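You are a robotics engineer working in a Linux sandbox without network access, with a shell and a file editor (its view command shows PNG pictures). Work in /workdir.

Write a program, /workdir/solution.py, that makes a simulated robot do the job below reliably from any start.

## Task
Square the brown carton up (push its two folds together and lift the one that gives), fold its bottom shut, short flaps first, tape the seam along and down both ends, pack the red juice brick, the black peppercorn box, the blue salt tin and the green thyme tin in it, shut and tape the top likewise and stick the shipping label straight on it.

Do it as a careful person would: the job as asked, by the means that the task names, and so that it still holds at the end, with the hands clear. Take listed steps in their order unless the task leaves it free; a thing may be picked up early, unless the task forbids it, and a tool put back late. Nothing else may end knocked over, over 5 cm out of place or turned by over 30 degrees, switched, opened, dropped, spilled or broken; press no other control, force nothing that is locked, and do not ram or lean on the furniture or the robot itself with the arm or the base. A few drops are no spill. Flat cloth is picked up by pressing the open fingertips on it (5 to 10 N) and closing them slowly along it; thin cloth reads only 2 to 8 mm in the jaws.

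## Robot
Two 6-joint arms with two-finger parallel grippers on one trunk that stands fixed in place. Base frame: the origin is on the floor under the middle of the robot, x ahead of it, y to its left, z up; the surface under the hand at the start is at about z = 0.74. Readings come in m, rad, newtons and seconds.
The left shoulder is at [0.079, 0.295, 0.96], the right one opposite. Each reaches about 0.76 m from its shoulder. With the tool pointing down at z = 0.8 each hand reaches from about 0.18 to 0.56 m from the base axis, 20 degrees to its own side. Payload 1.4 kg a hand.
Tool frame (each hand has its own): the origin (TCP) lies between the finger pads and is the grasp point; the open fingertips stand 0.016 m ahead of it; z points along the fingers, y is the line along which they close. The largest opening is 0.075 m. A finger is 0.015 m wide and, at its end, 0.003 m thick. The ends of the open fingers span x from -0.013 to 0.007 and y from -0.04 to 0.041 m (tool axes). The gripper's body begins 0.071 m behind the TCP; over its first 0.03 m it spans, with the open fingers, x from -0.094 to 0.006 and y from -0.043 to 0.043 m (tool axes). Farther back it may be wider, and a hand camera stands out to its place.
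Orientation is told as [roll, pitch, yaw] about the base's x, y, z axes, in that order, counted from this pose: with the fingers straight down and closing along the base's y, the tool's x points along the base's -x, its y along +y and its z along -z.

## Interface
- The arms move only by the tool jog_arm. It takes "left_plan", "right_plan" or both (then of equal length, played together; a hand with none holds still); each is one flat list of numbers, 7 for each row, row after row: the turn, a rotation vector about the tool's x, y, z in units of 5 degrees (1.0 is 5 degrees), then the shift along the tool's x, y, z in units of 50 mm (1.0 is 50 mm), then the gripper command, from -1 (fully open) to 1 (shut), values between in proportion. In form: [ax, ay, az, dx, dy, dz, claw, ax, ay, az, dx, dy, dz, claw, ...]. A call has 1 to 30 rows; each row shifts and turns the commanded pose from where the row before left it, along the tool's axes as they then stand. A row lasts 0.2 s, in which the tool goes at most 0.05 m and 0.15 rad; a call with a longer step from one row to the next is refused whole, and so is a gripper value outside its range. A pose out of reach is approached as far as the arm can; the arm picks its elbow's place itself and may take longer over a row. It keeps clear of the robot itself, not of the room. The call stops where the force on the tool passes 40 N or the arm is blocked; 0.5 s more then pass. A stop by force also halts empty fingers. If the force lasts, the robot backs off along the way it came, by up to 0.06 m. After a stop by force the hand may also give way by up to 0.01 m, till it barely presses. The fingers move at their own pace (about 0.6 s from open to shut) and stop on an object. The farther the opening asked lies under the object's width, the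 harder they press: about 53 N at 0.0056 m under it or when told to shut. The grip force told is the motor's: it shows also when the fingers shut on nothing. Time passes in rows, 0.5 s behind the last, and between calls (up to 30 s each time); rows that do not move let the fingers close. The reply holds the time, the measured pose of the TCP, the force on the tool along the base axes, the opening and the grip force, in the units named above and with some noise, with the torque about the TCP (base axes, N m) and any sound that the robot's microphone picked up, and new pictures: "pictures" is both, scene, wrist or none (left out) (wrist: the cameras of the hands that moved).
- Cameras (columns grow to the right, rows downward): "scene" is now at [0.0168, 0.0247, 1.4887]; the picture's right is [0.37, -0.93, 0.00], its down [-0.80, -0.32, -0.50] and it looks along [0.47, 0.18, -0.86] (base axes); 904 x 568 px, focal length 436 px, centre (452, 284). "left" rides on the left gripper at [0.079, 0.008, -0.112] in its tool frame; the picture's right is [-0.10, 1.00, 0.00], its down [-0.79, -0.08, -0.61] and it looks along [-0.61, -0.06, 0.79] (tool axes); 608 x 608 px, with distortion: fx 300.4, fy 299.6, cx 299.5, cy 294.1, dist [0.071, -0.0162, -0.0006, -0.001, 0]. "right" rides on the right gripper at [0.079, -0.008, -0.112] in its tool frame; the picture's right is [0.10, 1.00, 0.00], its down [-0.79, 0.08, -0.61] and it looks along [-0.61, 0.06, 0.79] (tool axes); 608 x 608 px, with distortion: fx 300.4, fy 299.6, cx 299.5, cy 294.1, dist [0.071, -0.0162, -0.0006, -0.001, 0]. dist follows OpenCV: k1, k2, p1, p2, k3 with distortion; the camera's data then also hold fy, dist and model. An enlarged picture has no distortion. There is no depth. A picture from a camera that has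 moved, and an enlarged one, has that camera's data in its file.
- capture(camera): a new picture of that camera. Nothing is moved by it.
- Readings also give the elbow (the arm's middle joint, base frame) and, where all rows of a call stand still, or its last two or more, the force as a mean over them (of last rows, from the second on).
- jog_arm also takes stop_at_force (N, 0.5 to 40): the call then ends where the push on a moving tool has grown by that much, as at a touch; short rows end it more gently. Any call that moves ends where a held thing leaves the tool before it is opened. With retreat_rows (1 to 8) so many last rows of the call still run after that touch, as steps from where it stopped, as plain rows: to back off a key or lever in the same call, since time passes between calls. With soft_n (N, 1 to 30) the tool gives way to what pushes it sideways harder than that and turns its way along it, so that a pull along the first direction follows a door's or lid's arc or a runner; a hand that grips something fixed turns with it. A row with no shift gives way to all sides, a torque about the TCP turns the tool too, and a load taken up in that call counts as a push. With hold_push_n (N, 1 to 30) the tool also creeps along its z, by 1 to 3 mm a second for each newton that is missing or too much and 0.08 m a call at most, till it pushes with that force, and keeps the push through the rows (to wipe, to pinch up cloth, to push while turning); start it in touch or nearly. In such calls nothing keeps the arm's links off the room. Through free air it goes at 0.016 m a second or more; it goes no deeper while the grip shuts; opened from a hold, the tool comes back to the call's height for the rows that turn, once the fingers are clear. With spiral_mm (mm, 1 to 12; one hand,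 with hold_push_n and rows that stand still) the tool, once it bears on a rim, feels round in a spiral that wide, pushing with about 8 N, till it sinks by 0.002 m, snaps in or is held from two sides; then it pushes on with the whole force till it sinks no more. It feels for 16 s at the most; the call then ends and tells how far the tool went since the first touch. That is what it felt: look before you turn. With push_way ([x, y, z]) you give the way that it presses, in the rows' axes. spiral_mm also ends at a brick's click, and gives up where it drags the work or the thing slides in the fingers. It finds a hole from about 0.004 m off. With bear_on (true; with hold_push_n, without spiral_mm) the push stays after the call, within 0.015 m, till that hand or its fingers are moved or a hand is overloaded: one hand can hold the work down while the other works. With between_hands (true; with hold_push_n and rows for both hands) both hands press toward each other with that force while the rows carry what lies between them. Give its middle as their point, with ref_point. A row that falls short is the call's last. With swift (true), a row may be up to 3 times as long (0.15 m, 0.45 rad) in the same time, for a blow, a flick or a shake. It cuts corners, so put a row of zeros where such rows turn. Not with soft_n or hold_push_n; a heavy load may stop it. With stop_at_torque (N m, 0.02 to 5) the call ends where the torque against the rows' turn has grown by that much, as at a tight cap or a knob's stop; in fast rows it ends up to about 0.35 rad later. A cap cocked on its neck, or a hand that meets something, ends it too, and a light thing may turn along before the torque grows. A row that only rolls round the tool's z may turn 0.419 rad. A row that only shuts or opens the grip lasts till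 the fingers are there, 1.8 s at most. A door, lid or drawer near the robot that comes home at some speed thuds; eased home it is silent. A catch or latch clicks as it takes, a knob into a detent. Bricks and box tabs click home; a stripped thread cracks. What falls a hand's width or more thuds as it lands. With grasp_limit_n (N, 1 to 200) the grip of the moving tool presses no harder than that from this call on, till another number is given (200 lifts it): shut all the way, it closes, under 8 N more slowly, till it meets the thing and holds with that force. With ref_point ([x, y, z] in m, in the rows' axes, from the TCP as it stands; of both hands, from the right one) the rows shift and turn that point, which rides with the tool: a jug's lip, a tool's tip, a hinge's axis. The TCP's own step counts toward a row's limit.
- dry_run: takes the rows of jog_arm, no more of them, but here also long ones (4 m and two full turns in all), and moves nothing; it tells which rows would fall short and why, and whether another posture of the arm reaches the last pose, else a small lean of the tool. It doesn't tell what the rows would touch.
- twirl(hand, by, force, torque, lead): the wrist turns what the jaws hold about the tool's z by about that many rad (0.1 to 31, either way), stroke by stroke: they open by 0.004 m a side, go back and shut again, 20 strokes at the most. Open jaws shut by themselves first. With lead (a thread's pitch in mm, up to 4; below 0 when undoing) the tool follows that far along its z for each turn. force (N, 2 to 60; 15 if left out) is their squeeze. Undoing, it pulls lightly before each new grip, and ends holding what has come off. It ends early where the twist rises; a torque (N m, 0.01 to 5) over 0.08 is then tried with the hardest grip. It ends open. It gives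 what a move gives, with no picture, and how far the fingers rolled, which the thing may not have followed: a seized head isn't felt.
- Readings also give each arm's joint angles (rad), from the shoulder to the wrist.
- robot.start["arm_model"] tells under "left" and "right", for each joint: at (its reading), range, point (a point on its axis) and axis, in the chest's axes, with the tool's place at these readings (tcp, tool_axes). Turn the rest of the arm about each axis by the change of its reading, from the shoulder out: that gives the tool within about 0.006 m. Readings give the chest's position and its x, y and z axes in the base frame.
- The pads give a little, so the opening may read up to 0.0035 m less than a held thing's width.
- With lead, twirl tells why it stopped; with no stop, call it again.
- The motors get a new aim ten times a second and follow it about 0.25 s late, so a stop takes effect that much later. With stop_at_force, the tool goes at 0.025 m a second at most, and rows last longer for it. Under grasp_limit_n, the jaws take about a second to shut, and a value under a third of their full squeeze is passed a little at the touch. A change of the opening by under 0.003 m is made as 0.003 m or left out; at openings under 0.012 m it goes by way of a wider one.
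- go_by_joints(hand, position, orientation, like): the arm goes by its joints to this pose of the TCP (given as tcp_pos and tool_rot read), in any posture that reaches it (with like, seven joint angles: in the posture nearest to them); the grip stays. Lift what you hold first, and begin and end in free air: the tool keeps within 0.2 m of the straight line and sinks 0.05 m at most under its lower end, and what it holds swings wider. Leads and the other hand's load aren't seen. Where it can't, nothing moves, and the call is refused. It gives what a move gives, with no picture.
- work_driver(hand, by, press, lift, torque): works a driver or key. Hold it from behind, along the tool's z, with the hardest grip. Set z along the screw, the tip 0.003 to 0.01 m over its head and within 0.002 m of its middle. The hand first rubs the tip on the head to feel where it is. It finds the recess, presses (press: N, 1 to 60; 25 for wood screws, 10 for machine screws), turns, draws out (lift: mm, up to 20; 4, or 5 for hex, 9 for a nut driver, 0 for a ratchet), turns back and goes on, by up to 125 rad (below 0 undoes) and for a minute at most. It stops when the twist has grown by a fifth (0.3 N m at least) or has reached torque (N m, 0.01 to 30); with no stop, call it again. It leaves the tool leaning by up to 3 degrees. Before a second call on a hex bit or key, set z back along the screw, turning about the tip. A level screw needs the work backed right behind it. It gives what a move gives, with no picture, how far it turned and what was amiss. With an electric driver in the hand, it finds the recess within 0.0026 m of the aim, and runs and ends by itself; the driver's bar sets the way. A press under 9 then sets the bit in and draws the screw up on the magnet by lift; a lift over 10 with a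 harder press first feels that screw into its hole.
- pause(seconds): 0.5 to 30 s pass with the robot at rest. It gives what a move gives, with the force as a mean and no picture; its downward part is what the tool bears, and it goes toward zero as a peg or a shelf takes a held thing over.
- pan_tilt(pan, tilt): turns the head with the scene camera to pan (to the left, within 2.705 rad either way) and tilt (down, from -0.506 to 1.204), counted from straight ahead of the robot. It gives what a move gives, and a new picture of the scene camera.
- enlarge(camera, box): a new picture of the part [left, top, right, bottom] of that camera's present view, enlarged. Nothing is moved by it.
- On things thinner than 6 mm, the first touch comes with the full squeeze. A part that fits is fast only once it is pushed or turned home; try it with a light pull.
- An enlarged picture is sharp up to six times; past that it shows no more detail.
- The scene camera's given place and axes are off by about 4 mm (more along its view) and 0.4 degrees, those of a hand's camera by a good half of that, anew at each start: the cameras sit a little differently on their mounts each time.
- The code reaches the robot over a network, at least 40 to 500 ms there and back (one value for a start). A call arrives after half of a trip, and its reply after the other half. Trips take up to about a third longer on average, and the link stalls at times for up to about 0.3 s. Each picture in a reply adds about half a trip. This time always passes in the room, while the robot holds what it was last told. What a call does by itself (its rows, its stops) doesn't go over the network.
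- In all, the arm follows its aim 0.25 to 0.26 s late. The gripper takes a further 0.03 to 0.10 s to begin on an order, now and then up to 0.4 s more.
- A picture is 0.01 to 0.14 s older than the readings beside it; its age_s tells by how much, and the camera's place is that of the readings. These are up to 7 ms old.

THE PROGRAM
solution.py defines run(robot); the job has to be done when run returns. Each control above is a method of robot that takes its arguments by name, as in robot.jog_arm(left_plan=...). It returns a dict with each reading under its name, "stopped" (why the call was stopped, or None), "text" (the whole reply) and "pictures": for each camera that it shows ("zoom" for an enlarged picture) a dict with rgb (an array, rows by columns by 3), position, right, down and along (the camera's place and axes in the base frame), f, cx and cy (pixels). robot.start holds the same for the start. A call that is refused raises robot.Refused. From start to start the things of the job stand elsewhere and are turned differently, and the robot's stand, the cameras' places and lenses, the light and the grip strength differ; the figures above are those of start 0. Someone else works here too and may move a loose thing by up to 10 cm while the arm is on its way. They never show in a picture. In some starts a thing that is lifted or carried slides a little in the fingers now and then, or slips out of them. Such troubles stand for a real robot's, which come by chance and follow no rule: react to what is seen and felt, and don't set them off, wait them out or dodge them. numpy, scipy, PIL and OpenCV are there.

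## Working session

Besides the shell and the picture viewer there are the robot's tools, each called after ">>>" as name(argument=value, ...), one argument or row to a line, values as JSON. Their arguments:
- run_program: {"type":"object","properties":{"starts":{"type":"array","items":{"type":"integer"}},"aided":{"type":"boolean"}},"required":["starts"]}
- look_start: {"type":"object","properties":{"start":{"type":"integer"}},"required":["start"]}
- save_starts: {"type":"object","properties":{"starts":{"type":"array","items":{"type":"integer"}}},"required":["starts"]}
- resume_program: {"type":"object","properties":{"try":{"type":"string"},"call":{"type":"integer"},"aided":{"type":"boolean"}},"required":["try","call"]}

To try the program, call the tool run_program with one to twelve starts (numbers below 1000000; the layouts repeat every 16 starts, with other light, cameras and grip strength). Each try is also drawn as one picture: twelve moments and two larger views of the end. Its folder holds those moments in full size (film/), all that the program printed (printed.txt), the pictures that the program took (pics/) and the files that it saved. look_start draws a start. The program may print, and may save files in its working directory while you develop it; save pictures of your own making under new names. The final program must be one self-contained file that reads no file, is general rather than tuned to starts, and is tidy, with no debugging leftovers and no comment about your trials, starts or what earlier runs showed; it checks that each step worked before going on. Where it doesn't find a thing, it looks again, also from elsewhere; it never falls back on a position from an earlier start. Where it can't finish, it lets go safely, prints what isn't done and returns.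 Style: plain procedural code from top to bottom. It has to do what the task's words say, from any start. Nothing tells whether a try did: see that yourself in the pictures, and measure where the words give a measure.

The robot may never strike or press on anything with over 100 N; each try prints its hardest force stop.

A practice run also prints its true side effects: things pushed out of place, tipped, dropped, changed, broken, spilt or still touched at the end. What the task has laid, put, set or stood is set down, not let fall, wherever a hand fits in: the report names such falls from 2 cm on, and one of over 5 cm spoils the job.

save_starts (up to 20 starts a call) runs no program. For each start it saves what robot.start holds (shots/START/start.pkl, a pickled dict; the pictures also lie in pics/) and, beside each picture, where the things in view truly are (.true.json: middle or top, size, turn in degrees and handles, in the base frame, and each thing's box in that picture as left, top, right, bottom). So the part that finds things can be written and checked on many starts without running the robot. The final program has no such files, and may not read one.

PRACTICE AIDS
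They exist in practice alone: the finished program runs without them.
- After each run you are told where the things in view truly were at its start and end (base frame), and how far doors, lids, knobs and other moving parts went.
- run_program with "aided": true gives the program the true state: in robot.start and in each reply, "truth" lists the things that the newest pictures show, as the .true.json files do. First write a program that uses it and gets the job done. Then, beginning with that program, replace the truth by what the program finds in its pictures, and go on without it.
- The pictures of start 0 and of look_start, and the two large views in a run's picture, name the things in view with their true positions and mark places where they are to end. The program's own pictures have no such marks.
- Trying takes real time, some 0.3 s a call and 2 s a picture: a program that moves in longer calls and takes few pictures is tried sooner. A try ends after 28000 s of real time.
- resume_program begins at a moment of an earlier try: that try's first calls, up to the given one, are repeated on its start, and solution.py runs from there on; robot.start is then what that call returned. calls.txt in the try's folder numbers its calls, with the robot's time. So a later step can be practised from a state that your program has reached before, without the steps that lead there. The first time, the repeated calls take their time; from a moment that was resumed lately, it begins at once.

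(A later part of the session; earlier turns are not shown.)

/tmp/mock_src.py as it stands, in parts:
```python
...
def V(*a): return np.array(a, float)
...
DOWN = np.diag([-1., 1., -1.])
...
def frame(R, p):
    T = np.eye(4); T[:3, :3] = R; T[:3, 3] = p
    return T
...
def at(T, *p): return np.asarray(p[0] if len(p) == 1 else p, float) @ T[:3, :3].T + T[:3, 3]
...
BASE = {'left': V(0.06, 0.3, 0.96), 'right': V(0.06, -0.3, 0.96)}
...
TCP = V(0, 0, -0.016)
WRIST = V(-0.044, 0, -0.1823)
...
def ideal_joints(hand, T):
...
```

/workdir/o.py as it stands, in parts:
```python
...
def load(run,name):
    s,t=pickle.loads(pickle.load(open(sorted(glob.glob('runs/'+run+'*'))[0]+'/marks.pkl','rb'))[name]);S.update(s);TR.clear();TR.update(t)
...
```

```bash
cd /workdir && echo == 217; sed -n 1720,1728p runs/120_start217/log.txt | cut -c1-330; echo ...; sed -n 2525,2575p runs/120_start217/log.txt | cut -c1-330; echo == 210; sed -n 1760,1773p runs/120_start210/log.txt | cut -c1-330; echo == 200;  sed -n 1100,1127p runs/120_start200/log.txt | cut -c1-330
```

```text
== 217
#748 t=1437.6 r p=[ 0.4063 -0.1171  0.8999] F=[ 0.9  0.1 -2.3] o=0.0398
#749 t=1438.7 r p=[ 0.4064 -0.1184  0.8933] F=[ 0.5  0.1 -1.6] o=0.0398
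#750 t=1439.7 r p=[ 0.4071 -0.1184  0.8926] F=[-0.3  0.1 -0.4] o=0.0398
#751 t=1440.9 r p=[ 0.407  -0.1183  0.8928] F=[-0.3  0.2 -0.5] o=0.0026
#752 t=1444.8 l p=[0.4509 0.0069 0.9531] F=[  6.6  -6.3 -10. ] o=0.0197 left hand out of reach, approached as far as the arm can: row 15 (row 15: the arm would meet the other arm; short by 0.026 m and 0.052 rad)
!! None
   ft [4.4, -1.9, 3.4] [0.5, 1.6, 1.0]
TROUBLE out of reach
sync left [ 0.1 -0.2 -0. ] 1445.9 t: 1445.9
...
   T  ([0.485, 0.034, 0.795], -36.0, 90) bbf:90 btf:90 fbf:90 ftf:90 lbf:90 ltf:90 lw:89 rbf:90 rtf:90
#1176 t=2178.2 r p=[0.268  0.1154 1.0001] F=[ 1.6  3.8 -4.6] o=0.0218 heard: rip
  roller [0.098 0.001 0.007] [0.101 0.    0.007] 52 [-0.7 -1.7 -6. ] [ 0.1 -0.8 -5.3] L [ 0.395 -0.185  0.359] ['heard: rip']
   T  ([0.485, 0.034, 0.795], -36.0, 90) bbf:90 btf:90 fbf:90 ftf:90 lbf:90 ltf:90 lw:89 rbf:90 rtf:90
  chose right [] 0.012 {}
  chose left [0.07, 0, 20, 180, 180] 0.015 {}
  chose left [-0.01, -0.036, 20, 120, 0] 0.0009 {'reach': ((0.1), 0, [-0.5, 0.8, 1.1, 1.1, -0.3, -2.0]), 'table': ((0.011), 1), 'arm': ((0.001), 1)}
#1177 t=2180.8 l p=[0.2405 0.2821 1.363 ] F=[-82.9  16.5 176.1] o=0.0497 left hand out of reach, approached as far as the arm can: row 6 (row 6: the arm can't take that pose from this posture; short by 0.011 m and 0.035 rad)
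!! None
   ft [0.0, 0.1, 3.8] [0.2, -4.7, 0.8]
TROUBLE out of reach
sync left [ 0.3 -3.1 -0. ] 2181.8 t: 2181.8
left_tcp_pos: [0.2206, 0.2668, 1.366]
left_tool_rot: [-1.438, -0.962, 1.412]
left_ft_force: [0.3, -0.2, 0.7]
left_moment: [-0.01, -0.04, 0.0
#1179 t=2185.2 l p=[0.1749 0.3152 1.5943] F=[ 1.1 -1.6  1.2] o=0.0617
#1180 t=2186.4 r p=[0.2688 0.1148 1.0019] F=[ 0.2  0.5 -0.2] o=0.0218
#1181 t=2193.6 r p=[ 0.3265 -0.6176  1.1368] F=[-1.4  1.9  1.1] o=0.0218 heard: snap
#1182 t=2199.5 r p=[-0.0377 -0.5765  0.8364] F=[ 2.8 -3.1 -5.3] o=0.0218
#1183 t=2201.1 r p=[-0.0374 -0.5763  0.7695] F=[ 2.7 -2.9 -4.7] o=0.0218
#1184 t=2202.2 r p=[-0.0311 -0.5819  0.7603] F=[ 2.7 -3.1 -6.8] o=0.0218
#1185 t=2203.4 r p=[-0.031  -0.5812  0.7599] F=[ 2.2 -2.5 -7.1] o=0.0218
#1186 t=2204.7 r p=[-0.0333 -0.5811  0.7585] F=[ 1.6 -2.1 -6.1] o=0.0218
#1187 t=2205.9 r p=[-0.0334 -0.5811  0.7585] F=[ 1.6 -2.1 -6.1] o=0.0458
#1188 t=2207.7 r p=[-0.0293 -0.5767  0.8298] F=[-1.1  1.   1.2] o=0.0458
#1189 t=2210.7 l p=[0.1758 0.1587 1.5837] F=[ -64.8   36.7 -156.2] o=0.0617 left hand out of reach, approached as far as the arm can: row 11 (row 11: joint 6 at its end (1 is at the shoulder); short by 0.023 m and 0.087 rad)
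!! None
   ft [-0.1, -0.1, 2.8] [-1.0, 1.1, -1.6]
TROUBLE out of reach
#1190 t=2216.8 r p=[ 0.3132 -0.3824  1.1435] F=[-0.5 -0.2  0.9] o=0.0458
#1191 t=2217.8 l p=[0.1825 0.1579 1.5768] F=[ -66.2   32.7 -145.3] o=0.0617 left hand out of reach, approached as far as the arm can: row 1 (row 1: joint 6 at its end (1 is at the shoulder); short by 0.021 m and 0.087 rad)
!! None
   ft [-3.5, -0.5, 4.4] [-0.9, -1.5, -3.7]
TROUBLE out of reach
sync left [-0.2 -0.2 -0.1] 2218.8 t: 2218.8
left_tcp_pos: [0.1775, 0.1644, 1.5764]
left_tool_rot: [2.618, -0.385, -3.116]
left_ft_force: [-0.4, 0.0, -0.2]
left_moment: [0.0, -0.01, 0.0
#1193 t=2220.3 l p=[0.181  0.1572 1.5772] F=[-0.4 -0.  -0.1] o=0.0737
#1194 t=2221.3 r p=[ 0.3126 -0.3835  1.1443] F=[ 0.2 -0.1 -0.2] o=0.0578
#1195 t=2222.4 l p=[0.1874 0.1565 1.5709] F=[ -69.3   31.1 -138.9] o=0.0737 left hand out of reach, approached as far as the arm can: row 1 (row 1: joint 6 at its end (1 is at the shoulder); short by 0.022 m and 0.087 rad)
!! None
   ft [-1.1, -1.4, 2.2] [-0.7, 1.8, -2.0]
TROUBLE out of reach
#1196 t=2223.4 l p=[0.1927 0.1561 1.5625] F=[ -69.8   27.1 -128.1] o=0.0737 left hand out of reach, approached as far as the arm can: row 1 (row 1: joint 6 at its end (1 is at the shoulder); short by 0.023 m and 0.087 rad)
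!! None
   ft [0.3, 0.2, 2.7] [-0.1, 1.8, -1.6]
TROUBLE out of reach
FAILED taping the top out of reach
== 210
  at black 0.85 [ 0.221 -0.179  0.755] 24 err [-2  0  0] -0.1
  search -0.4 price 0.30
  chose left [180] -0.0013 {'self': ((-0.001), 1)}
  chose left [np.float64(-12.0), -6, 0, 0, 15] -0.004 {'carton': ((-0.004), 4), 'packed': ((0.003), 4)}
  chose left [180] -0.0013 {'self': ((-0.001), 1)}
#1017 t=1827.1 l p=[ 0.2135 -0.1808  0.8389] F=[-0.5  1.2 -0.9] o=0.0676
  at black 0.72 [ 0.218 -0.182  0.755] 24 err [-5 -3  0] -0.1
#1019 t=1829.0 l p=[ 0.2132 -0.1842  0.7944] F=[-0.3  0.4 -1.7] o=0.0676
#1020 t=1829.9 l p=[ 0.2137 -0.1851  0.7933] F=[-0.1 -0.2 -2.1] o=0.0676
#1021 t=1831.2 l p=[ 0.2145 -0.1875  0.7744] F=[-1.  -2.2 -6.2] o=0.0676 left hand out of reach, approached as far as the arm can: row 3 (row 3: the arm would meet the robot's body; short by 0.011 m and 0.0 rad)
!! None
   ft [1.3, 0.6, 1.5] [0.1, -0.3, 0.6]
TROUBLE out of reach
sync left [0.1 0.  0.4] 1832.1 t: 1832.1
== 200
   ft [2.6, -1.9, 5.2] [-0.2, -0.4, -2.6]
#451 t=717.8 r p=[0.3989 0.049  0.8341] F=[  6.1 -27.9  -5.8] o=0.0498 | l p=[0.2512 0.0145 0.7476] F=[-2.7 -1.7 -3. ] o=0.0505 left hand out of reach, approached as far as the arm can: row 1 (row 1: the arm would meet the robot's body; short by 0.005 m and 0.035 rad)
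!! None
   ft [3.8, -1.0, 5.1] [8.2, 4.2, -1.2]
#452 t=718.7 r p=[0.3984 0.049  0.836 ] F=[  6.3 -27.9  -6.6] o=0.0498 | l p=[0.2509 0.0152 0.7487] F=[-2.9 -1.8 -3.7] o=0.0504 stopped in row 2 (left hand): the arm was blocked (hand on something outside); the commanded pose is now the measured one
!! stopped in row 2 (left hand): the arm was blocked (hand on something outside); the commanded pose is now the measured one (array([ 0.32,  0.53,  2.11,  0.44,  0.07, -0.76]), array([ 0.33,  0.53,  2.09,  0.43,  0.08, -0.81]), array([ 0.74,  0.45,  1.96,  0.18,  0.41, -1.78]), [0.738, 0.452, 0.0, 1.957, 0.182, 1.162, -1.778]) (
   ft [0.4, -0.2, 0.0] [-0.5, -1.3, -0.2]
TROUBLE stopped in row 2 (left hand): the arm was blocked (hand on something outside); the commanded pose is now the measured one
sync right [ 0.   0.1 -0.1] 719.5 t: 719.5
left_tcp_pos: [0.2466, 0.0101, 0.766]
left_tool_rot: [-0.042, -0.014, -1.888]
left_ft_force: [0.0, -0.4, 0.2]
left_moment: [0.07, -0.09, -0.0
sync left [-0.  -0.1 -0.2] 720.2 t: 720.2
left_tcp_pos: [0.2467, 0.0104, 0.7661]
left_tool_rot: [-0.042, -0.01, -1.888]
left_ft_force: [0.2, 0.3, -0.3]
left_moment: [0.0, 0.01, -0.02]
#455 t=721.0 l p=[0.2506 0.0158 0.7488] F=[ 0.1 -0.  -0.1] o=0.0624
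#456 t=722.3 r p=[0.399  0.0485 0.836 ] F=[-0. -0.  0.] o=0.0618
  chose left [0.3, 0.5] -0.0187 {'arm': ((-0.019), 1)}
#457 t=723.0 l p=[0.2507 0.0158 0.749 ] F=[-5.8 -0.7 34.3] o=0.0624 left hand out of reach, approached as far as the arm can: row 1 (row 1: the arm would meet the other arm; short by 0.013 m and 0.0 rad)
!! None
   ft [-0.3, 0.1, -1.5] [0.3, 0.0, 0.4]
TROUBLE out of reach
TROUBLE route [-1.07  0.64  1.81  0.72 -0.04  0.82] [ 0.3  -0.75  1.5   1.25  0.    0.  ] [-0.0158  0.0461] {'arm': ((-0.016), 0), 'self': ((0.012), 0)} ['park_one', 'travel', 'route']
TROUBLE no free way for the left hand
#458 t=742.6 r p=[ 0.3158 -0.3761  1.1389] F=[-1.6  0.3  2. ] o=0.0618
```

```bash
cd /workdir && grep -n "out of reach" runs/120_start201/log.txt | head -8 | cut -c1-420; n=$(grep -n "out of reach" runs/120_start201/log.txt | head -1 | cut -d: -f1); sed -n "$((n-14)),$((n+14))p" runs/120_start201/log.txt | cut -c1-250; ls runs/120_start201; sed -n 340,346p runs/120_start201/calls.txt | cut -c1-300
```

```text
871:#336 t=587.0 r p=[ 0.3529 -0.2203  0.7526] F=[ 2.   1.  -6.9] o=0.0499 | l p=[0.2605 0.0207 0.7468] F=[-2.8 -1.1 -1.4] o=0.0502 left hand out of reach, approached as far as the arm can: row 17 (row 17: the arm would meet the robot's body; short by 0.008 m and 0.052 rad)
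874:#337 t=587.9 r p=[ 0.3548 -0.2196  0.7528] F=[ 2.8  1.5 -7.4] o=0.0499 | l p=[0.2602 0.0204 0.7466] F=[-3.  -1.3  0.5] o=0.0502 left hand out of reach, approached as far as the arm can: row 1 (row 1: the arm would meet the robot's body; short by 0.005 m and 0.035 rad)
877:#338 t=588.9 r p=[ 0.3611 -0.2144  0.7528] F=[ 2.6  1.8 -7.6] o=0.0502 | l p=[0.2569 0.0212 0.747 ] F=[-2.6 -1.3  0. ] o=0.0502 left hand out of reach, approached as far as the arm can: row 2 (row 2: the arm would meet the robot's body; short by 0.006 m and 0.035 rad)
880:#339 t=589.7 r p=[ 0.3617 -0.2152  0.7527] F=[ 1.5  0.6 -7.6] o=0.0496 | l p=[0.2569 0.0212 0.747 ] F=[-2.7 -1.7  0.6] o=0.0502 left hand out of reach, approached as far as the arm can: row 1 (row 1: the arm would meet the robot's body; short by 0.007 m and 0.035 rad)
883:#340 t=590.5 r p=[ 0.3616 -0.2157  0.7528] F=[ 0.  -0.5 -7.7] o=0.0499 | l p=[0.2569 0.0212 0.747 ] F=[-3.2 -2.2  0.6] o=0.0502 left hand out of reach, approached as far as the arm can: row 1 (row 1: the arm would meet the robot's body; short by 0.004 m and 0.017 rad)
886:#341 t=591.3 r p=[ 0.3614 -0.2167  0.753 ] F=[ 0.1 -0.2 -7.9] o=0.0499 | l p=[0.2568 0.0212 0.747 ] F=[-3.2 -2.2  0.6] o=0.0502 left hand out of reach, approached as far as the arm can: row 1 (row 1: the arm would meet the robot's body; short by 0.003 m and 0.017 rad)
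889:#342 t=592.1 r p=[ 0.3613 -0.2171  0.7531] F=[ 0. -0. -8.] o=0.0499 | l p=[0.2568 0.0212 0.747 ] F=[-3.2 -2.2  0.6] o=0.0502 left hand out of reach, approached as far as the arm can: row 1 (row 1: the arm would meet the robot's body; short by 0.005 m and 0.017 rad)
892:#343 t=592.9 r p=[ 0.3609 -0.2188  0.7533] F=[ 0.   0.2 -8. ] o=0.0499 | l p=[0.2568 0.0211 0.747 ] F=[-3.2 -2.2  0.7] o=0.0502 left hand out of reach, approached as far as the arm can: row 1 (row 1: the arm would meet the robot's body; short by 0.004 m and 0.017 rad)
  chose left [-0.07, 26, -60, 180] 0.0196 {'self': ((0.02), 1)}
  chose left [-0.098, -0.07, 42, -12, -90] -0.0581 {'self': ((-0.058), 1)}
  chose left [45, -90, -90, -0.03] 0.008 {}
  search 1 price 0.22
  search 0.96 price 0.74
  chose right [array([ 0.09, -0.12,  0.  ]), 0, 180] 0.015 {}
  chose left [array([-0.09 ,  0.065,  0.   ]), 0, 90] 0.0144 {'self': ((0.014), 8)}
#329 t=573.1 r p=[ 0.285  -0.2842  0.79  ] F=[-0.5  0.1  0.1] o=0.0499
#330 t=577.8 l p=[ 0.2748 -0.0278  0.7949] F=[ 0.6  0.5 -2. ] o=0.0502
#331 t=579.0 r p=[ 0.2831 -0.285   0.7649] F=[-0.3  0.1 -2.2] o=0.0499
#332 t=579.9 r p=[ 0.2813 -0.2852  0.7623] F=[-0.3  0.2 -0.9] o=0.0499
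#333 t=581.1 l p=[ 0.2764 -0.0283  0.764 ] F=[ 0.8  0.5 -2.4] o=0.0502
#334 t=581.9 l p=[ 0.2754 -0.0266  0.7619] F=[ 0.7  0.5 -1.8] o=0.0502
#335 t=583.1 r p=[ 0.2835 -0.2836  0.7527] F=[ 0.1 -0.4 -8.2] o=0.0499 | l p=[ 0.2717 -0.0236  0.7475] F=[ 0.3 -0.1 -4.7] o=0.0502
#336 t=587.0 r p=[ 0.3529 -0.2203  0.7526] F=[ 2.   1.  -6.9] o=0.0499 | l p=[0.2605 0.0207 0.7468] F=[-2.8 -1.1 -1.4] o=0.0502 left hand out of reach, approached as far as the arm can: row 17 (row 17: the arm would meet the robot's body; short by 0.
!! None
   ft [3.9, -2.7, 3.4] [-6.2, -4.6, 7.7]
#337 t=587.9 r p=[ 0.3548 -0.2196  0.7528] F=[ 2.8  1.5 -7.4] o=0.0499 | l p=[0.2602 0.0204 0.7466] F=[-3.  -1.3  0.5] o=0.0502 left hand out of reach, approached as far as the arm can: row 1 (row 1: the arm would meet the robot's body; short by 0.00
!! None
   ft [4.2, -3.2, 3.9] [-3.4, -2.5, 6.1]
#338 t=588.9 r p=[ 0.3611 -0.2144  0.7528] F=[ 2.6  1.8 -7.6] o=0.0502 | l p=[0.2569 0.0212 0.747 ] F=[-2.6 -1.3  0. ] o=0.0502 left hand out of reach, approached as far as the arm can: row 2 (row 2: the arm would meet the robot's body; short by 0.00
!! None
   ft [2.1, -3.0, 3.4] [-6.3, -5.3, 6.8]
#339 t=589.7 r p=[ 0.3617 -0.2152  0.7527] F=[ 1.5  0.6 -7.6] o=0.0496 | l p=[0.2569 0.0212 0.747 ] F=[-2.7 -1.7  0.6] o=0.0502 left hand out of reach, approached as far as the arm can: row 1 (row 1: the arm would meet the robot's body; short by 0.00
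!! None
   ft [3.2, -1.6, 2.8] [-6.5, -3.2, 7.3]
#340 t=590.5 r p=[ 0.3616 -0.2157  0.7528] F=[ 0.  -0.5 -7.7] o=0.0499 | l p=[0.2569 0.0212 0.747 ] F=[-3.2 -2.2  0.6] o=0.0502 left hand out of reach, approached as far as the arm can: row 1 (row 1: the arm would meet the robot's body; short by 0.00
!! None
   ft [2.4, -1.9, 2.6] [-5.4, -2.6, 6.3]
calls.txt
film
film.png
fit_019_carton.jpg
fit_049_carton.jpg
fit_050_carton.jpg
fit_080_carton.jpg
fit_115_gun.jpg
fit_118_gun.jpg
fit_119_green.jpg
fit_121_green.jpg
fit_137_green.jpg
fit_151_label.jpg
fit_173_label.jpg
fit_176_label.jpg
fit_178_label.jpg
fit_201_label.jpg
fit_204_label.jpg
fit_206_label.jpg
fit_225_label.jpg
fit_228_label.jpg
fit_230_label.jpg
fit_248_label.jpg
fit_249_red.jpg
fit_251_red.jpg
fit_268_red.jpg
fit_271_red.jpg
fit_272_blue.jpg
fit_274_blue.jpg
fit_291_blue.jpg
fit_292_black.jpg
fit_295_black.jpg
fit_311_black.jpg
fit_312.jpg
fit_327.jpg
log.txt
marks.pkl
pics
printed.txt
solution.py
340 590.5 s jog_arm
341 591.3 s jog_arm
342 592.1 s jog_arm
343 592.9 s jog_arm
344 593.6 s jog_arm
345 594.4 s jog_arm
346 595.2 s jog_arm
```

```bash
cd /workdir; ls *.py | tr '\n' ' '; grep -l "robot's body" runs/*/log.txt | wc -l; cat o.py | head -40
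```

```text
27-
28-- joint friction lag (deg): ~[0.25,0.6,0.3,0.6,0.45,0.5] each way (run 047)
dev.py dv.py e1.py e_.py ed.py fd.py fl2.py fl_.py gun0.py job1.py job1_old.py label1.py lib2.py mk.py mock.py mont.py nf.py o.py off.py p1.py p2.py pack1.py pr2_.py pr3_.py pr_.py see1.py solution.py st1.py t1.py t10.py t11.py t12.py t13.py t14.py t15.py t16.py t17.py t2.py t2_.py t3.py t4.py t5.py t6.py t7.py t8.py t_.py tab.py tape1.py top.py x16.py x17.py x20.py x21.py x30.py x31.py x32.py x33.py x34.py x35.py x36.py x37.py x38.py x40.py x41.py x42.py x43.py x50.py x51.py x52.py x53.py x54.py x60.py x61.py x62.py x63.py x64.py 21
# offline helper: from o import *; load('082_start10','surveyed'); p=pic(file)
import json,glob,time,sys,pickle,re
for f in sorted(glob.glob('src/*.py')): exec(compile(open(f).read(),f,'exec'),globals())
def P(*a): print(*a)
def load(run,name):
    s,t=pickle.loads(pickle.load(open(sorted(glob.glob('runs/'+run+'*'))[0]+'/marks.pkl','rb'))[name]);S.update(s);TR.clear();TR.update(t)
def joints(h): return S['aim'][h]
def pic(f):
    p=json.load(open(f[:-4]+'.json'));p={k:(np.array(v) if isinstance(v,list) else v) for k,v in p.items()};p['rgb']=cv2.imread(f)[:,:,::-1].copy();p=picture(p)
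    if 'zoom' in f or 'scene' in f: p['T']=p['T']@nudge(S.get('head',np.zeros(6)))
    return p
def zoom_of(d,n):
    calls=[int(l.split()[0]) for l in open(d+'/calls.txt') if 'enlarge' in l];files=sorted(glob.glob(d+'/pics/*_zoom.png'),key=lambda f:int(f.split('/')[-1].split('_')[0]))
    return files[max(k for k,c in enumerate(calls) if c<=n)]
def put(n,x,y,t): set_thing(n,frame(rz(t*D),V(x,y,TABLE+(KINDS[n][1] if n in KINDS else ITEMS[n][2]/2))))
def layout(lay,loose=False):
    load('107_start81','s1'); S.update(apart=0.005,quiet=True,missed=[]); S['fix']={h:np.zeros(24) for h in HANDS}
    if lay in '89': put('table',0.346,-0.337,-45); put('label',0.496,-0.141,-45); put('leaflet',0.392,-0.467,-45); put('gun',0.02,-0.485,-34); C=place(0.251,-0.18,-45*D)
    else: put('table',0.452,-0.377,-45); put('label',0.627,-0.218,-38); put('leaflet',0.477,-0.514,-45); put('gun',0.162,-0.557,-44); C=place(0.368,-0.245,-76*D)
    set_carton(lying(C,2*D),2*D,np.zeros((2,4)))
    if not loose:
        for n in ('gun',*ITEMS): S['things'].pop(n); S['at'].pop(n)
def opening(h): return S['width'][h]
def scene(f):
    p=json.load(open(f[:-4]+'.json'));p={k:(np.array(v) if isinstance(v,list) else v) for k,v in p.items()};p['rgb']=cv2.imread(f)[:,:,::-1].copy()
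    return view('scene',p)
def reading(h): return ideal_links(h,S['aim'][h])[0]
def handpic(f):
    h='right' if 'right' in f else 'left';p=json.load(open(f[:-4]+'.json'));p={k:(np.array(v) if isinstance(v,list) else v) for k,v in p.items()};p['rgb']=cv2.imread(f)[:,:,::-1].copy()
    S['aim'][h]=ideal_joints(h,camera_frame(p)@inv(S['mount'][h]))[0];S['width'][h]=0.075
    return view(h,p)
```

```bash
cd /workdir && cat > x70.py <<'E'
from o import *
load('120_start217','s9')
def q_of(h,p,rot):
    R=Rotation.from_euler('xyz',rot).as_matrix()@DOWN; T=frame(R,V(*p)-R@TCP); return ideal_joints(h,T), at(T,WRIST)-BASE[h]
print(q_of('left',[0.2206, 0.2668, 1.366],[-1.438, -0.962, 1.412]))
print(q_of('left',[0.1775, 0.1644, 1.5764],[2.618, -0.385, -3.116]))
E
python x70.py; sed -n 2505,2534p runs/120_start217/log.txt | grep -v "^   T" | cut -c1-200; cat src/g_tape.py
```

```text
((array([-3.0226, -0.3258,  1.1513, -2.4731,  0.1682,  2.5498]), np.float64(0.46362406935981354)), array([-0.001 , -0.0001,  0.4547]))
((array([-1.2129, -0.5492,  1.3454, -0.1715,  0.1448,  1.0873]), np.float64(0.43944790291622643)), array([ 0.0205, -0.0549,  0.4994]))
#1169 t=2168.8 r p=[0.3937 0.0256 1.0422] F=[ 1.1  2.5 -5.4] o=0.0218 heard: rip
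  roller [0.022 0.001 0.007] [0.019 0.    0.007] 26 [ 0.2 -0.8 -6. ] [-0.7 -2.4 -7.3] L [ 0.395 -0.184  0.359] ['heard: rip']
#1170 t=2170.1 r p=[0.3757 0.0395 1.0385] F=[ 1.3  2.6 -4.8] o=0.0218
  roller [ 0.032 -0.     0.007] [0.03  0.    0.007] 30 [-0.2 -1.5 -6. ] [-1.  -2.4 -6.7] L [ 0.395 -0.184  0.359] []
  track 0.78 [-0. -0.  0.] 0.1
  == tracked front wall err [-0. -1. -0.] K [ 0.441 -0.03   0.795] long axis 143.9 skew 89.2 [[90, 90, 90, 90], [90, 90, 90, 90]]
#1172 t=2172.4 r p=[0.3451 0.0588 1.0308] F=[ 2.9  4.3 -6.4] o=0.0218 heard: rip
  roller [0.051 0.004 0.007] [0.046 0.    0.007] 36 [ 0.7  0.  -6. ] [-1.9 -3.4 -8.7] L [ 0.395 -0.185  0.359] ['heard: rip']
#1173 t=2174.2 r p=[0.3138 0.0836 1.0193] F=[ 3.4  4.7 -4.8] o=0.0218 heard: rip
  roller [ 0.068 -0.     0.007] [0.065 0.    0.007] 43 [-0.7 -2.  -6. ] [-1.9 -3.3 -6.6] L [ 0.395 -0.185  0.359] ['heard: rip']
#1174 t=2175.8 r p=[0.2882 0.1014 1.0061] F=[ 2.6  3.9 -4.3] o=0.0218 heard: rip
  roller [0.081 0.001 0.007] [0.082 0.    0.007] 50 [-1.2 -2.  -6. ] [-1.1 -1.9 -5.4] L [ 0.395 -0.185  0.359] ['heard: rip']
#1175 t=2177.2 r p=[0.2753 0.1087 1.0003] F=[ 2.1  3.8 -4.4] o=0.0218
  roller [0.089 0.004 0.007] [0.095 0.    0.007] 52 [-1.3 -2.  -6. ] [-0.2 -0.9 -4.9] L [ 0.395 -0.185  0.359] []
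#1176 t=2178.2 r p=[0.268  0.1154 1.0001] F=[ 1.6  3.8 -4.6] o=0.0218 heard: rip
  roller [0.098 0.001 0.007] [0.101 0.    0.007] 52 [-0.7 -1.7 -6. ] [ 0.1 -0.8 -5.3] L [ 0.395 -0.185  0.359] ['heard: rip']
  chose right [] 0.012 {}
  chose left [0.07, 0, 20, 180, 180] 0.015 {}
  chose left [-0.01, -0.036, 20, 120, 0] 0.0009 {'reach': ((0.1), 0, [-0.5, 0.8, 1.1, 1.1, -0.3, -2.0]), 'table': ((0.011), 1), 'arm': ((0.001), 1)}
#1177 t=2180.8 l p=[0.2405 0.2821 1.363 ] F=[-82.9  16.5 176.1] o=0.0497 left hand out of reach, approached as far as the arm can: row 6 (row 6: the arm can't take that pose from this posture; short b
!! None
   ft [0.0, 0.1, 3.8] [0.2, -4.7, 0.8]
# ---- taping
END = LENGTH / 2 + BOARD
def seam(K):
    """The frame on the middle of the upper seam: x along it toward the robot, z up."""
    return frame(rz(heading(-np.sign(K[0, 0]) * K[:3, 0])), K[:3, 3] + (HEIGHT / 2 + BOARD) * Z)
def gun_pose(p, tilt):
    """The hand's pose in the seam's frame, with the gun's roller at this place and its handle tilted forward."""
    R = ry(tilt * D) @ np.column_stack([-Z, -X, Y])
    return frame(R, p - R @ ROLLER) @ (S['grip'] if S['held']['right'] is not None else GRIPS[0])
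def roller(H): return at(inv(H) @ pose('right') @ inv(S['grip']), ROLLER)
def press_roller(H, p, tilt, force, hold):
    """Bring the roller to this place with this force, while the left hand holds the carton against it; gives the force still wanting."""
    F = H[:3, :3] @ force; point = at(inv(S['grip']), ROLLER); aims = {'right': bear('right', H @ gun_pose(p, tilt), F, point)}
    if hold is not None: aims['left'] = bear('left', hold, -0.8 * F * V(1, 1, 0) - 16 * Z)
    r = play(aims, 0.05)
    P('  roller', np.round(roller(H), 3), np.round(p, 3), round(tilt), np.round(force, 1), np.round(H[:3, :3].T @ felt('right', point), 1), 'L', np.round(at(inv(H), tip('left')), 3), re.findall('heard.*', r['text'])); show()  # dev
def wanting(H, error):
    """The force that moves the roller by this much."""
    J = H[:3, :3].T @ jacobian('right', joints('right'), at(inv(S['grip']), ROLLER))[:3]
    return np.linalg.solve(J / STIFF @ J.T, error)
def roll(H, press, step, goal, tilt, hold):
    """Roll along a face of the carton in steps with this force on it, keeping to the seam's line, till the roller has come as far as goal."""
    start = roller(H); way, into = unit(step), unit(press); force = press + V(0.7, 0, 2) * way; free = 1 - np.abs(into); lefts = [1, 1, 1]; most = V(3, 2 if hold is None else 4, 5)
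    for _ in range(30):
        left = goal - dot(roller(H), way); lefts.append(left)
        if left < (0.003 if left < lefts[-4] - 0.002 else 0.015) or 'snap' in S['heard']: return
        p = roller(H) * V(1, 0, 1) + way * min(left, norm(step)); press_roller(H, p, tilt(p), force, hold)
        if dot(roller(H) - start, into) > 0.02: raise Failed('the roller has run off the carton')
        force = press + free * np.clip(force + 0.6 * wanting(H, free * (p - roller(H))), -most, most)
    raise Failed('the roller is stuck')
def hover(H, p, tilt, hold, near):
    """Bring the roller to this place through the air."""
    force = 0 * Z
    for _ in range(5):
        press_roller(H, p, tilt, force, hold)
        if (np.abs(p - roller(H)) < near).all(): return force
        force = force + 0.8 * wanting(H, p - roller(H))
    return force
def taping_ways(K, flaps):
    """The right hand's way with the gun, and the left hand's holds on the near end and on the far end of the seam."""
    H = seam(K); carton = panels(K, S['skew'], turned(flaps, upper_end(K), dict.fromkeys(range(4), 90 * D))); held = S['held']['right']; r = END + 0.012
    way = [gun_pose(V(x, 0, z), tilt) for x, z, tilt in ((-r - 0.035, -0.047, 3), (-r, 0.022, 3), (0.06 - r, 0.012, 3), (0, 0.012, 20), (r, 0.012, 52), (r, -0.055, 52), (r, -0.055, 25), (r + 0.03, 0.045, 25))]
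    if held is None: carry('right', inv(GRIPS[0]), GUN_BALLS)
    rated = [pick('right', H, ways(lambda: way), 0.012, width=0.022, skip=['carton', 'arm'])]; Q = ik('right', H @ np.array(way))[0]
    for other, rise, places, sides, towards in ((Q[:3], 0.07, (0.07, 0.08, 0.06), [0], [180]), (Q[4:7], 0.035, (-0.04, -0.07, -0.01, 0.02), (0, -0.018, -0.036), range(60, 241, 30))):
        options = ways(lambda x, y, lean, toward, camera: [tool(lean, toward, camera, x, y, z) for z in (rise, 0)], places, sides, (20, 12), towards, (180, 0))
        rated.append(pick('left', H, options, 0.015, width=0.06, touch=['carton'], other=other, carton=carton))
    S['held']['right'] = held
    return rated
def hold_long_flaps(H, hold):
    """Catch both long flaps with the left hand's open fingers, and press them shut."""
    K = S['K']; end = upper_end(K); first = np.clip(S['flaps'][end, [0, 2]].min(), 35 * D, 70 * D)
    on_both = lambda angle, width, more=0: shifted(hold, ((WIDTH - width) / 2 / np.tan(angle) + more) * Z)
    travel('left', on_both(first, 0.075, 0.035), 0.075); servo('left', on_both(first, 0.075, 0.022))
    for a, width, force in ((first, 0.075, 2), ((first + 70 * D) / 2, 0.064, 6), (72 * D, 0.05, 10), (90 * D, 0.044, 16)):
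        push('left', on_both(a, width), -force * Z, widths={'left': width})
        loc(H, round(a / D))  # dev
    if at(inv(H), tip('left'))[2] > 0.008: raise Failed('the long flaps do not shut')
    set_carton(K, S['skew'], turned(S['flaps'], end, dict.fromkeys(range(4), 90 * D)))
def lift_off(hand, T, away=0.05 * Z): push(hand, T, 0 * Z, 0.1); go(hand, shifted(T, away))
def track():
    """The seam's frame from a new close-up, as the carton shifts under the hands."""
    pic = carton_picture(S['K'], 0.2); K, share = refine([pic], 'brown', solids(panels(np.eye(4), S['skew'], S['flaps'])), S['K'], 0.012, 0.3)
    P('  track', round(share, 2), np.round(at(inv(seam(S['K'])), seam(K)[:3, 3]), 3), round(wrap(heading(K[:3, 0]) - heading(S['K'][:3, 0])) / D, 1))  # dev
    if share > 0.5: set_carton(K, S['skew'], S['flaps'])
    report('tracked', pic)  # dev
    return seam(S['K'])
def land(H, p, tilt, press, hold, aside=0):
    """Bring the roller from this place onto a wall; it drifts sideways as the force grows, so the aim is put right till it is on the seam's line."""
    for _ in range(3):
        hover(H, p + aside * Y, tilt, hold, V(0.008, 0.004, 0.004)); press_roller(H, p + aside * Y + 0.005 * unit(press), tilt, press, hold)
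        if abs(roller(H)[1]) < 0.005: return
        aside = np.clip(aside - roller(H)[1], -0.018, 0.018)
def tape():
    """Roll the gun up the far wall, along the seam and down the near wall, and cut the tape."""
    _, ((_, hold), _), _ = best(*taping_ways(S['K'], S['flaps'])); hold_long_flaps(seam(S['K']), hold); H = track(); p = V(-END - 0.02, 0, -0.045); upright = lambda p: 3
    travel('right', H @ gun_pose(p - 0.027 * X, 3), speed=0.15); land(H, p, 3, 6 * X, hold); S['heard'] = ''
    roll(H, 6 * X, 0.008 * Z, -0.014, upright, hold); far = roller(H)[0]; near = far + 2 * END + 0.022; started = 'rip' in S['heard']
    press_roller(H, roller(H), 3, 0.5 * X + 1.5 * Z, hold); hover(H, V(far, 0, 0.022), 3, hold, V(0.02, 0.02, 0.005))
    force = hover(H, V(far + 0.022, 0, 0.02), 3, hold, V(0.005, 0.006, 0.01)); press_roller(H, V(far + 0.022, 0, 0.011), 3, force * X - 6 * Z, hold)
    if not started: raise Failed('the tape does not take')
    if roller(H)[2] < -0.003: raise Failed('the roller has missed the top')
    roll(H, -6 * Z, 0.014 * X, far + 0.06, upright, hold); press_roller(H, roller(H), 3, -8 * Z, None); lift_off('left', hold, H[:3, :3] @ V(0.02, 0, 0.06)); park('left')
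    for goal in (0.03, near - 0.028): H = track(); roll(H, -6 * Z, 0.014 * X, goal, lambda p: np.interp(p[0], (-0.04, END - 0.02), (3, 52)), None)
    if 'snap' in S['heard']: raise Failed('the tape has torn')
    top = roller(H)[2]; (above, hold), _ = taping_ways(S['K'], S['flaps'])[2]; travel('left', above, 0.05); go('left', hold); push('left', hold, -16 * Z)
    hover(H, V(near, 0, top), 52, hold, V(0.004, 0.01, 0.01)); H = track(); rips = S['heard'].count('rip')
    land(H, V(near, 0, top - 0.026), 52, -6 * X, hold, -0.006); roll(H, -6 * X, -0.009 * Z, 0.054 - top, lambda p: 52, hold)
    if S['heard'].count('rip') < rips + 3 and 'snap' not in S['heard']: H = track(); land(H, V(near, 0, top - 0.05), 52, -7.5 * X, hold, -0.006)
    P(S['heard'])  # dev
    p = roller(H)
    for tilt in (52, 44, 36, 29, 22):
        if tilt < 52: press_roller(H, p, tilt, -4 * X, hold)
        if 'snap' in S['heard']: break
    S['whole'] = True; press_roller(H, p + 0.03 * X, tilt, 0 * X, hold); lift_off('left', hold, (above - hold)[:3, 3]); attempt(park, 'left'); go('right', H @ gun_pose(p + V(0.03, 0, 0.1), tilt))
def tape_shows(depths=(0.022, 0.032)):
    """Whether tape shows all along the upper seam, and so far down the near wall."""
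    H = seam(S['K']); pic = close_up(H[:3, 3], 0.16); line = [(x, 0) for x in np.linspace(-0.09, 0.09, 7)] + [(END, -z) for z in depths]
    across = sample(cv2.GaussianBlur(tone(pic, 'tape'), (0, 0), 2), pixel(pic, at(H, np.array([[(x, y, z) for y in (-0.008, 0.008, -0.042, 0.042)] for x, z in line]))))
    P('  tape shows', np.round((across[:, :2].mean(1) - across[:, 2:].mean(1)) * 100).astype(int))  # dev
    return (across[:, :2].mean(1) - across[:, 2:].mean(1)).min() > 0.02
def tape_seam():
    """Take the gun from its place, tape the upper seam, and put the gun back."""
    end = upper_end(S['K']); S['whole'] = False
    def run_tape():
        shut_long_flaps(); best(*taping_ways(S['K'], S['flaps'])); locate('gun')
        if gun_reach(GRIPS[0], S['at']['gun']) < 0.6: move_gun(gun_spot(lambda: [clearance(S['things']['carton']) / 0.1], -2))
        take_gun(GRIPS[0]); tape(); park('left'); put_back('right')
    work(run_tape, lambda: measure(1, long_flaps(end, 8)) and S['whole'] and tape_shows())
    S['taped'][end] = True; set_carton(S['K'], S['skew'], turned(S['flaps'], end, dict.fromkeys(range(4), 90 * D)))
```

```bash
cd /workdir && cat src/i_label.py; grep -n "def park" -A14 src/*.py | cut -c1-260; sed -n 1949,1975p runs/120_start194/log.txt | cut -c1-260
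```

```text
# ---- the label
def label_grip(lean, slant, camera, x, z):
    """A pose in the label's frame with the jaws on its near end, slanted to its length."""
    return tool(lean, slant, camera, 0.016 - LABEL[0] / 2 + x, 0, z)
def label_spot():
    """The frame that the label is to have on the left half of the top."""
    return seam(S['K']) @ frame(rz(np.pi), -0.032 * Y)
def label_ways(slant, camera):
    """The left hand's ways to peel the label off and to lay it down, far end first."""
    free = LABEL[0] - 0.016; peel = (-0.045, 0), (0, 0), (-0.005, 0.03), (-0.03, 0.09)
    lay = [(free - np.sqrt(free ** 2 - min(z, 0.05) ** 2), z) for z in (0.075, 0.05, 0.035, 0.02, 0.006)] + [(-0.04, 0.015)]
    yield pick('left', S['at']['label'], ways(lambda lean: [label_grip(lean, slant, camera, *p) for p in peel], (70, 65, 60, 52)), 0.01, width=0.03, touch=['label'])
    yield pick('left', label_spot(), ways(lambda lean: [label_grip(lean, slant, camera, *p) for p in lay], (62, 56, 50)), 0.006, width=0, touch=['carton'])
def best_label_grip():
    grips = list(itertools.product(range(-45, 46, 5), (90, -90))); del S['things']['label'][2:]
    return search(lambda how: (r for _, r in label_ways(*how)), grips, [abs(slant) / 60 for slant, _ in grips])
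def dabs(places, hands=HANDS):
    """The poses over and on these places of the label, for the best of these hands; and that hand."""
    options = ways(lambda lean, toward, camera: [tool(lean, toward, camera, x, y, z) for x, y in places for z in (0.025, 0)], (12, 5, 20), (90, 45, 0, 135, -45, -90), range(0, 360, 45))
    way, _, hand = best(max([(*pick(hand, label_spot(), options, 0.015, width=0.03, touch=['carton']), hand) for hand in hands[::-1]], key=lambda rated: rated[1]))[0]
    return way.reshape(-1, 2, 4, 4), hand
def lay_label():
    """Peel the label off its feeder, lay it on the carton, and hold it there while the fingers let go."""
    locate('label'); slant, camera = best_label_grip()[0]; ((near, grip, *lift), _), ((above, *lay, off), _) = best(*label_ways(slant, camera))
    travel('left', near, 0.03); servo('left', near); was = S['at']['label']; pic = close_up(was[:3, 3], 0.1)
    if in_view('label', pic) and (not check('label', [pic], 0.012, 0.5) or norm((S['at']['label'] - was)[:3, 3]) > 0.006): raise Failed('the label is not where it was')
    del S['things']['label'][2:]; go('left', grip, speed=0.05); servo('left', grip, limit=5); jaws('left', 0); go('left', *lift, speed=0.06)
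    lab('lifted')  # dev
    carry('left', np.eye(4), np.array([(x, 0, z, 0.03) for x in (-0.015, 0.015) for z in (0.04, 0.07)])); travel('left', above, speed=0.15); carry('left', None, None); servo('left', above)
    lab('above')  # dev
    if check('label', [close_up(was[:3, 3], 0.1)]): raise Failed('the label has stayed on its feeder')
    R = axes(above[:3, 2], label_spot()[:3, :3] @ level((90 + slant) * D))[:, [2, 0, 1]] @ ry(5 * D) @ rz(-slant * D); held = frame(R, tip('left')) @ offset(LABEL[0] / 2 - 0.016, 0, 0)
    T, share = refine([close_up(held[:3, 3], 0.12)], 'white', KINDS['label'][3], held, 0.02, 0.5)
    P('  label held', round(share, 2), np.round(at(inv(held), T[:3, 3]), 3), round(heading((inv(held) @ T)[:3, 0]) / D, 1))  # dev
    if share > 0.6: *lay, off = held @ inv(T) @ np.array([*lay, off])
    go('left', *lay, speed=0.04); servo('left', lay[-1], limit=5); (over, hold), = dabs([(0.035, 0)], ['right'])[0]
    lab('laid')  # dev
    travel('right', over, 0.03); servo('right', shifted(hold, 0.012 * Z)); push('right', hold, -6 * Z)
    play({'left': bear('left', shifted(lay[-1], 0.004 * Z))}, widths={'left': 0.014}); go('left', off, speed=0.04); park('left'); lift_off('right', hold, 0.03 * Z)
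    lab('free')  # dev
def label_lies():
    """Look whether the label lies straight on the top."""
    measure(); goal = label_spot(); T, share = refine([close_up(goal[:3, 3], 0.14)], 'white', KINDS['label'][3], goal, 0.02)
    P('  label lies', round(share, 2), np.round(at(inv(goal), T[:3, 3]), 3), round(heading((inv(goal) @ T)[:3, 0]) / D, 1))  # dev
    return share > 0.5 and norm((T - goal)[:3, 0]) < 10 * D
def stick_label():
    persist(lay_label, label_lies); spots, hand = dabs([(x, y) for x in (0.035, 0, -0.035) for y in (0.015, -0.015)]); travel(hand, spots[0][0], 0.03)
    for over, on in spots: go(hand, over); push(hand, on, -5 * Z); push(hand, over, 0 * Z)
    lab('dabbed')  # dev
    if not label_lies(): raise Failed('the label does not lie straight')
def lab(tag):  # dev
    T = label_spot(); t = truth().get('shipping label')
    P('   label', tag, t and (np.round(at(inv(T), t['centre']), 3), round(t['yaw'] + 90 - heading(T[:3, 0]) / D), t['tilt'], t['foot_top_z']), 'tip', np.round(at(inv(T), tip('left')), 3), np.round(felt('left'), 1), opening('left'))
src/c_find.py:85:def park(*hands):
src/c_find.py-86-    """Bring these hands, or both, out of the head's view of the table."""
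src/c_find.py:87:    def park_one(hand):
src/c_find.py-88-        Q = np.array([(turn if hand == 'left' else -turn, back, 1.5, 1.25, 0, 0) for turn in (0.3, 0.15, 0, -0.15) for back in (-0.35, -0.55, -0.75)])
src/c_find.py-89-        q = Q[np.minimum(gap(hand, Q, skip=['arm']), 0.045).argmax() if 'table' in S['at'] else 7]
src/c_find.py-90-        if norm(q - S['aim'][hand]) > 0.05: travel(hand, q)
src/c_find.py-91-    for hand in [hand for hand in hands or HANDS if attempt(park_one, hand)]: park_one(hand)
src/c_find.py-92-def looks(pics):
src/c_find.py-93-    """These pictures, then pictures with the head turned, then pictures of the table from the hands."""
src/c_find.py-94-    yield list(pics) or [look('scene')]
src/c_find.py-95-    park(); yield [turn_head(S['pan'] + turn, 1.1) for turn in (0.6, -0.6)] + [turn_head(S['pan'])]
src/c_find.py-96-    for x, y in ((-0.15, -0.3), (-0.2, 0.3), (0.1, -0.1), (-0.2, 0), (0.1, 0.3)) * ('table' in S['at']):
src/c_find.py-97-        pics = look_at(at(S['at']['table'], x, y, 0))
src/c_find.py-98-        if pics: yield pics
src/c_find.py-99-def middle_of(name):
src/c_find.py-100-    """The middle of a thing, and how far it reaches from there."""
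src/c_find.py-101-    P = np.vstack([at(T, points) for T, points in solids(S['things'][name])]); middle = (P.min(0) + P.max(0)) / 2
BEGIN sticking the label on 1071 1893
STEP lay_label 1071 1893
  at label 1.00 [ 0.671 -0.21   0.815] -30 err [-2  0  0] 0.2
  search 1 price 0.00
  chose left [60] 0.01 {}
  chose left [62] 0.006 {}
#1073 t=1899.1 l p=[ 0.5938 -0.1651  0.8179] F=[ 5.  -4.8 -3.4] o=0.0296
#1074 t=1900.0 l p=[ 0.5972 -0.1682  0.8183] F=[ 5.4 -5.2 -3.7] o=0.0296
#1075 t=1901.0 l p=[ 0.5984 -0.169   0.8209] F=[ 5.  -4.8 -3.7] o=0.0296
  at label 1.00 [ 0.671 -0.21   0.815] -30 err [-2  0  0] 0.3
#1077 t=1903.2 l p=[ 0.6295 -0.1902  0.8186] F=[ 5.8 -5.7 -3.5] o=0.0298
#1078 t=1904.2 l p=[ 0.6298 -0.1903  0.8183] F=[ 8.9 -8.1 -5.2] o=0.0298
#1079 t=1905.2 l p=[ 0.6299 -0.1903  0.8185] F=[ 8.8 -7.8 -5.1] o=0.0298
#1080 t=1906.4 l p=[ 0.6265 -0.1885  0.8102] F=[10.3 -9.1 -5.3] o=0.0094
#1081 t=1908.2 l p=[ 0.6184 -0.1855  0.8269] F=[-31.6  32.7  26.4] o=0.0000 stopped in row 6 (left hand): the force on the tool passed its limit at 40 N (the readings are from after the stop); the commanded pose is now the measured one
!! stopped in row 6 (left hand): the force on the tool passed its limit at 40 N (the readings are from after the stop); the commanded pose is now the measured one (array([-0.68,  1.4 ,  0.65,  0.02,  0.14, -1.71]), array([-0.69,  1.16,  0.88,  0.04,  0.14, -1.
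   ft [-3.9, 3.8, 1.2] [0.2, 0.6, 0.4]
TROUBLE stopped in row 6 (left hand): the force on the tool passed its limit at 40 N (the readings are from after the stop); the commanded pose is now the measured one
sync left [-0.   0.1  0.1] 1909.1 t: 1909.1
left_tcp_pos: [0.6064, -0.1803, 0.8473]
left_tool_rot: [-1.028, 0.039, 1.059]
left_ft_force: [-3.4, 3.1, 1.3]
left_moment: [-0.02, -0.02, 0.
sync right [-0.1  0.   0.1] 1910.0 t: 1910.0
left_tcp_pos: [0.6067, -0.18, 0.8475]
left_tool_rot: [-1.028, 0.04, 1.059]
left_ft_force: [1.2, -2.0, -0.7]
```

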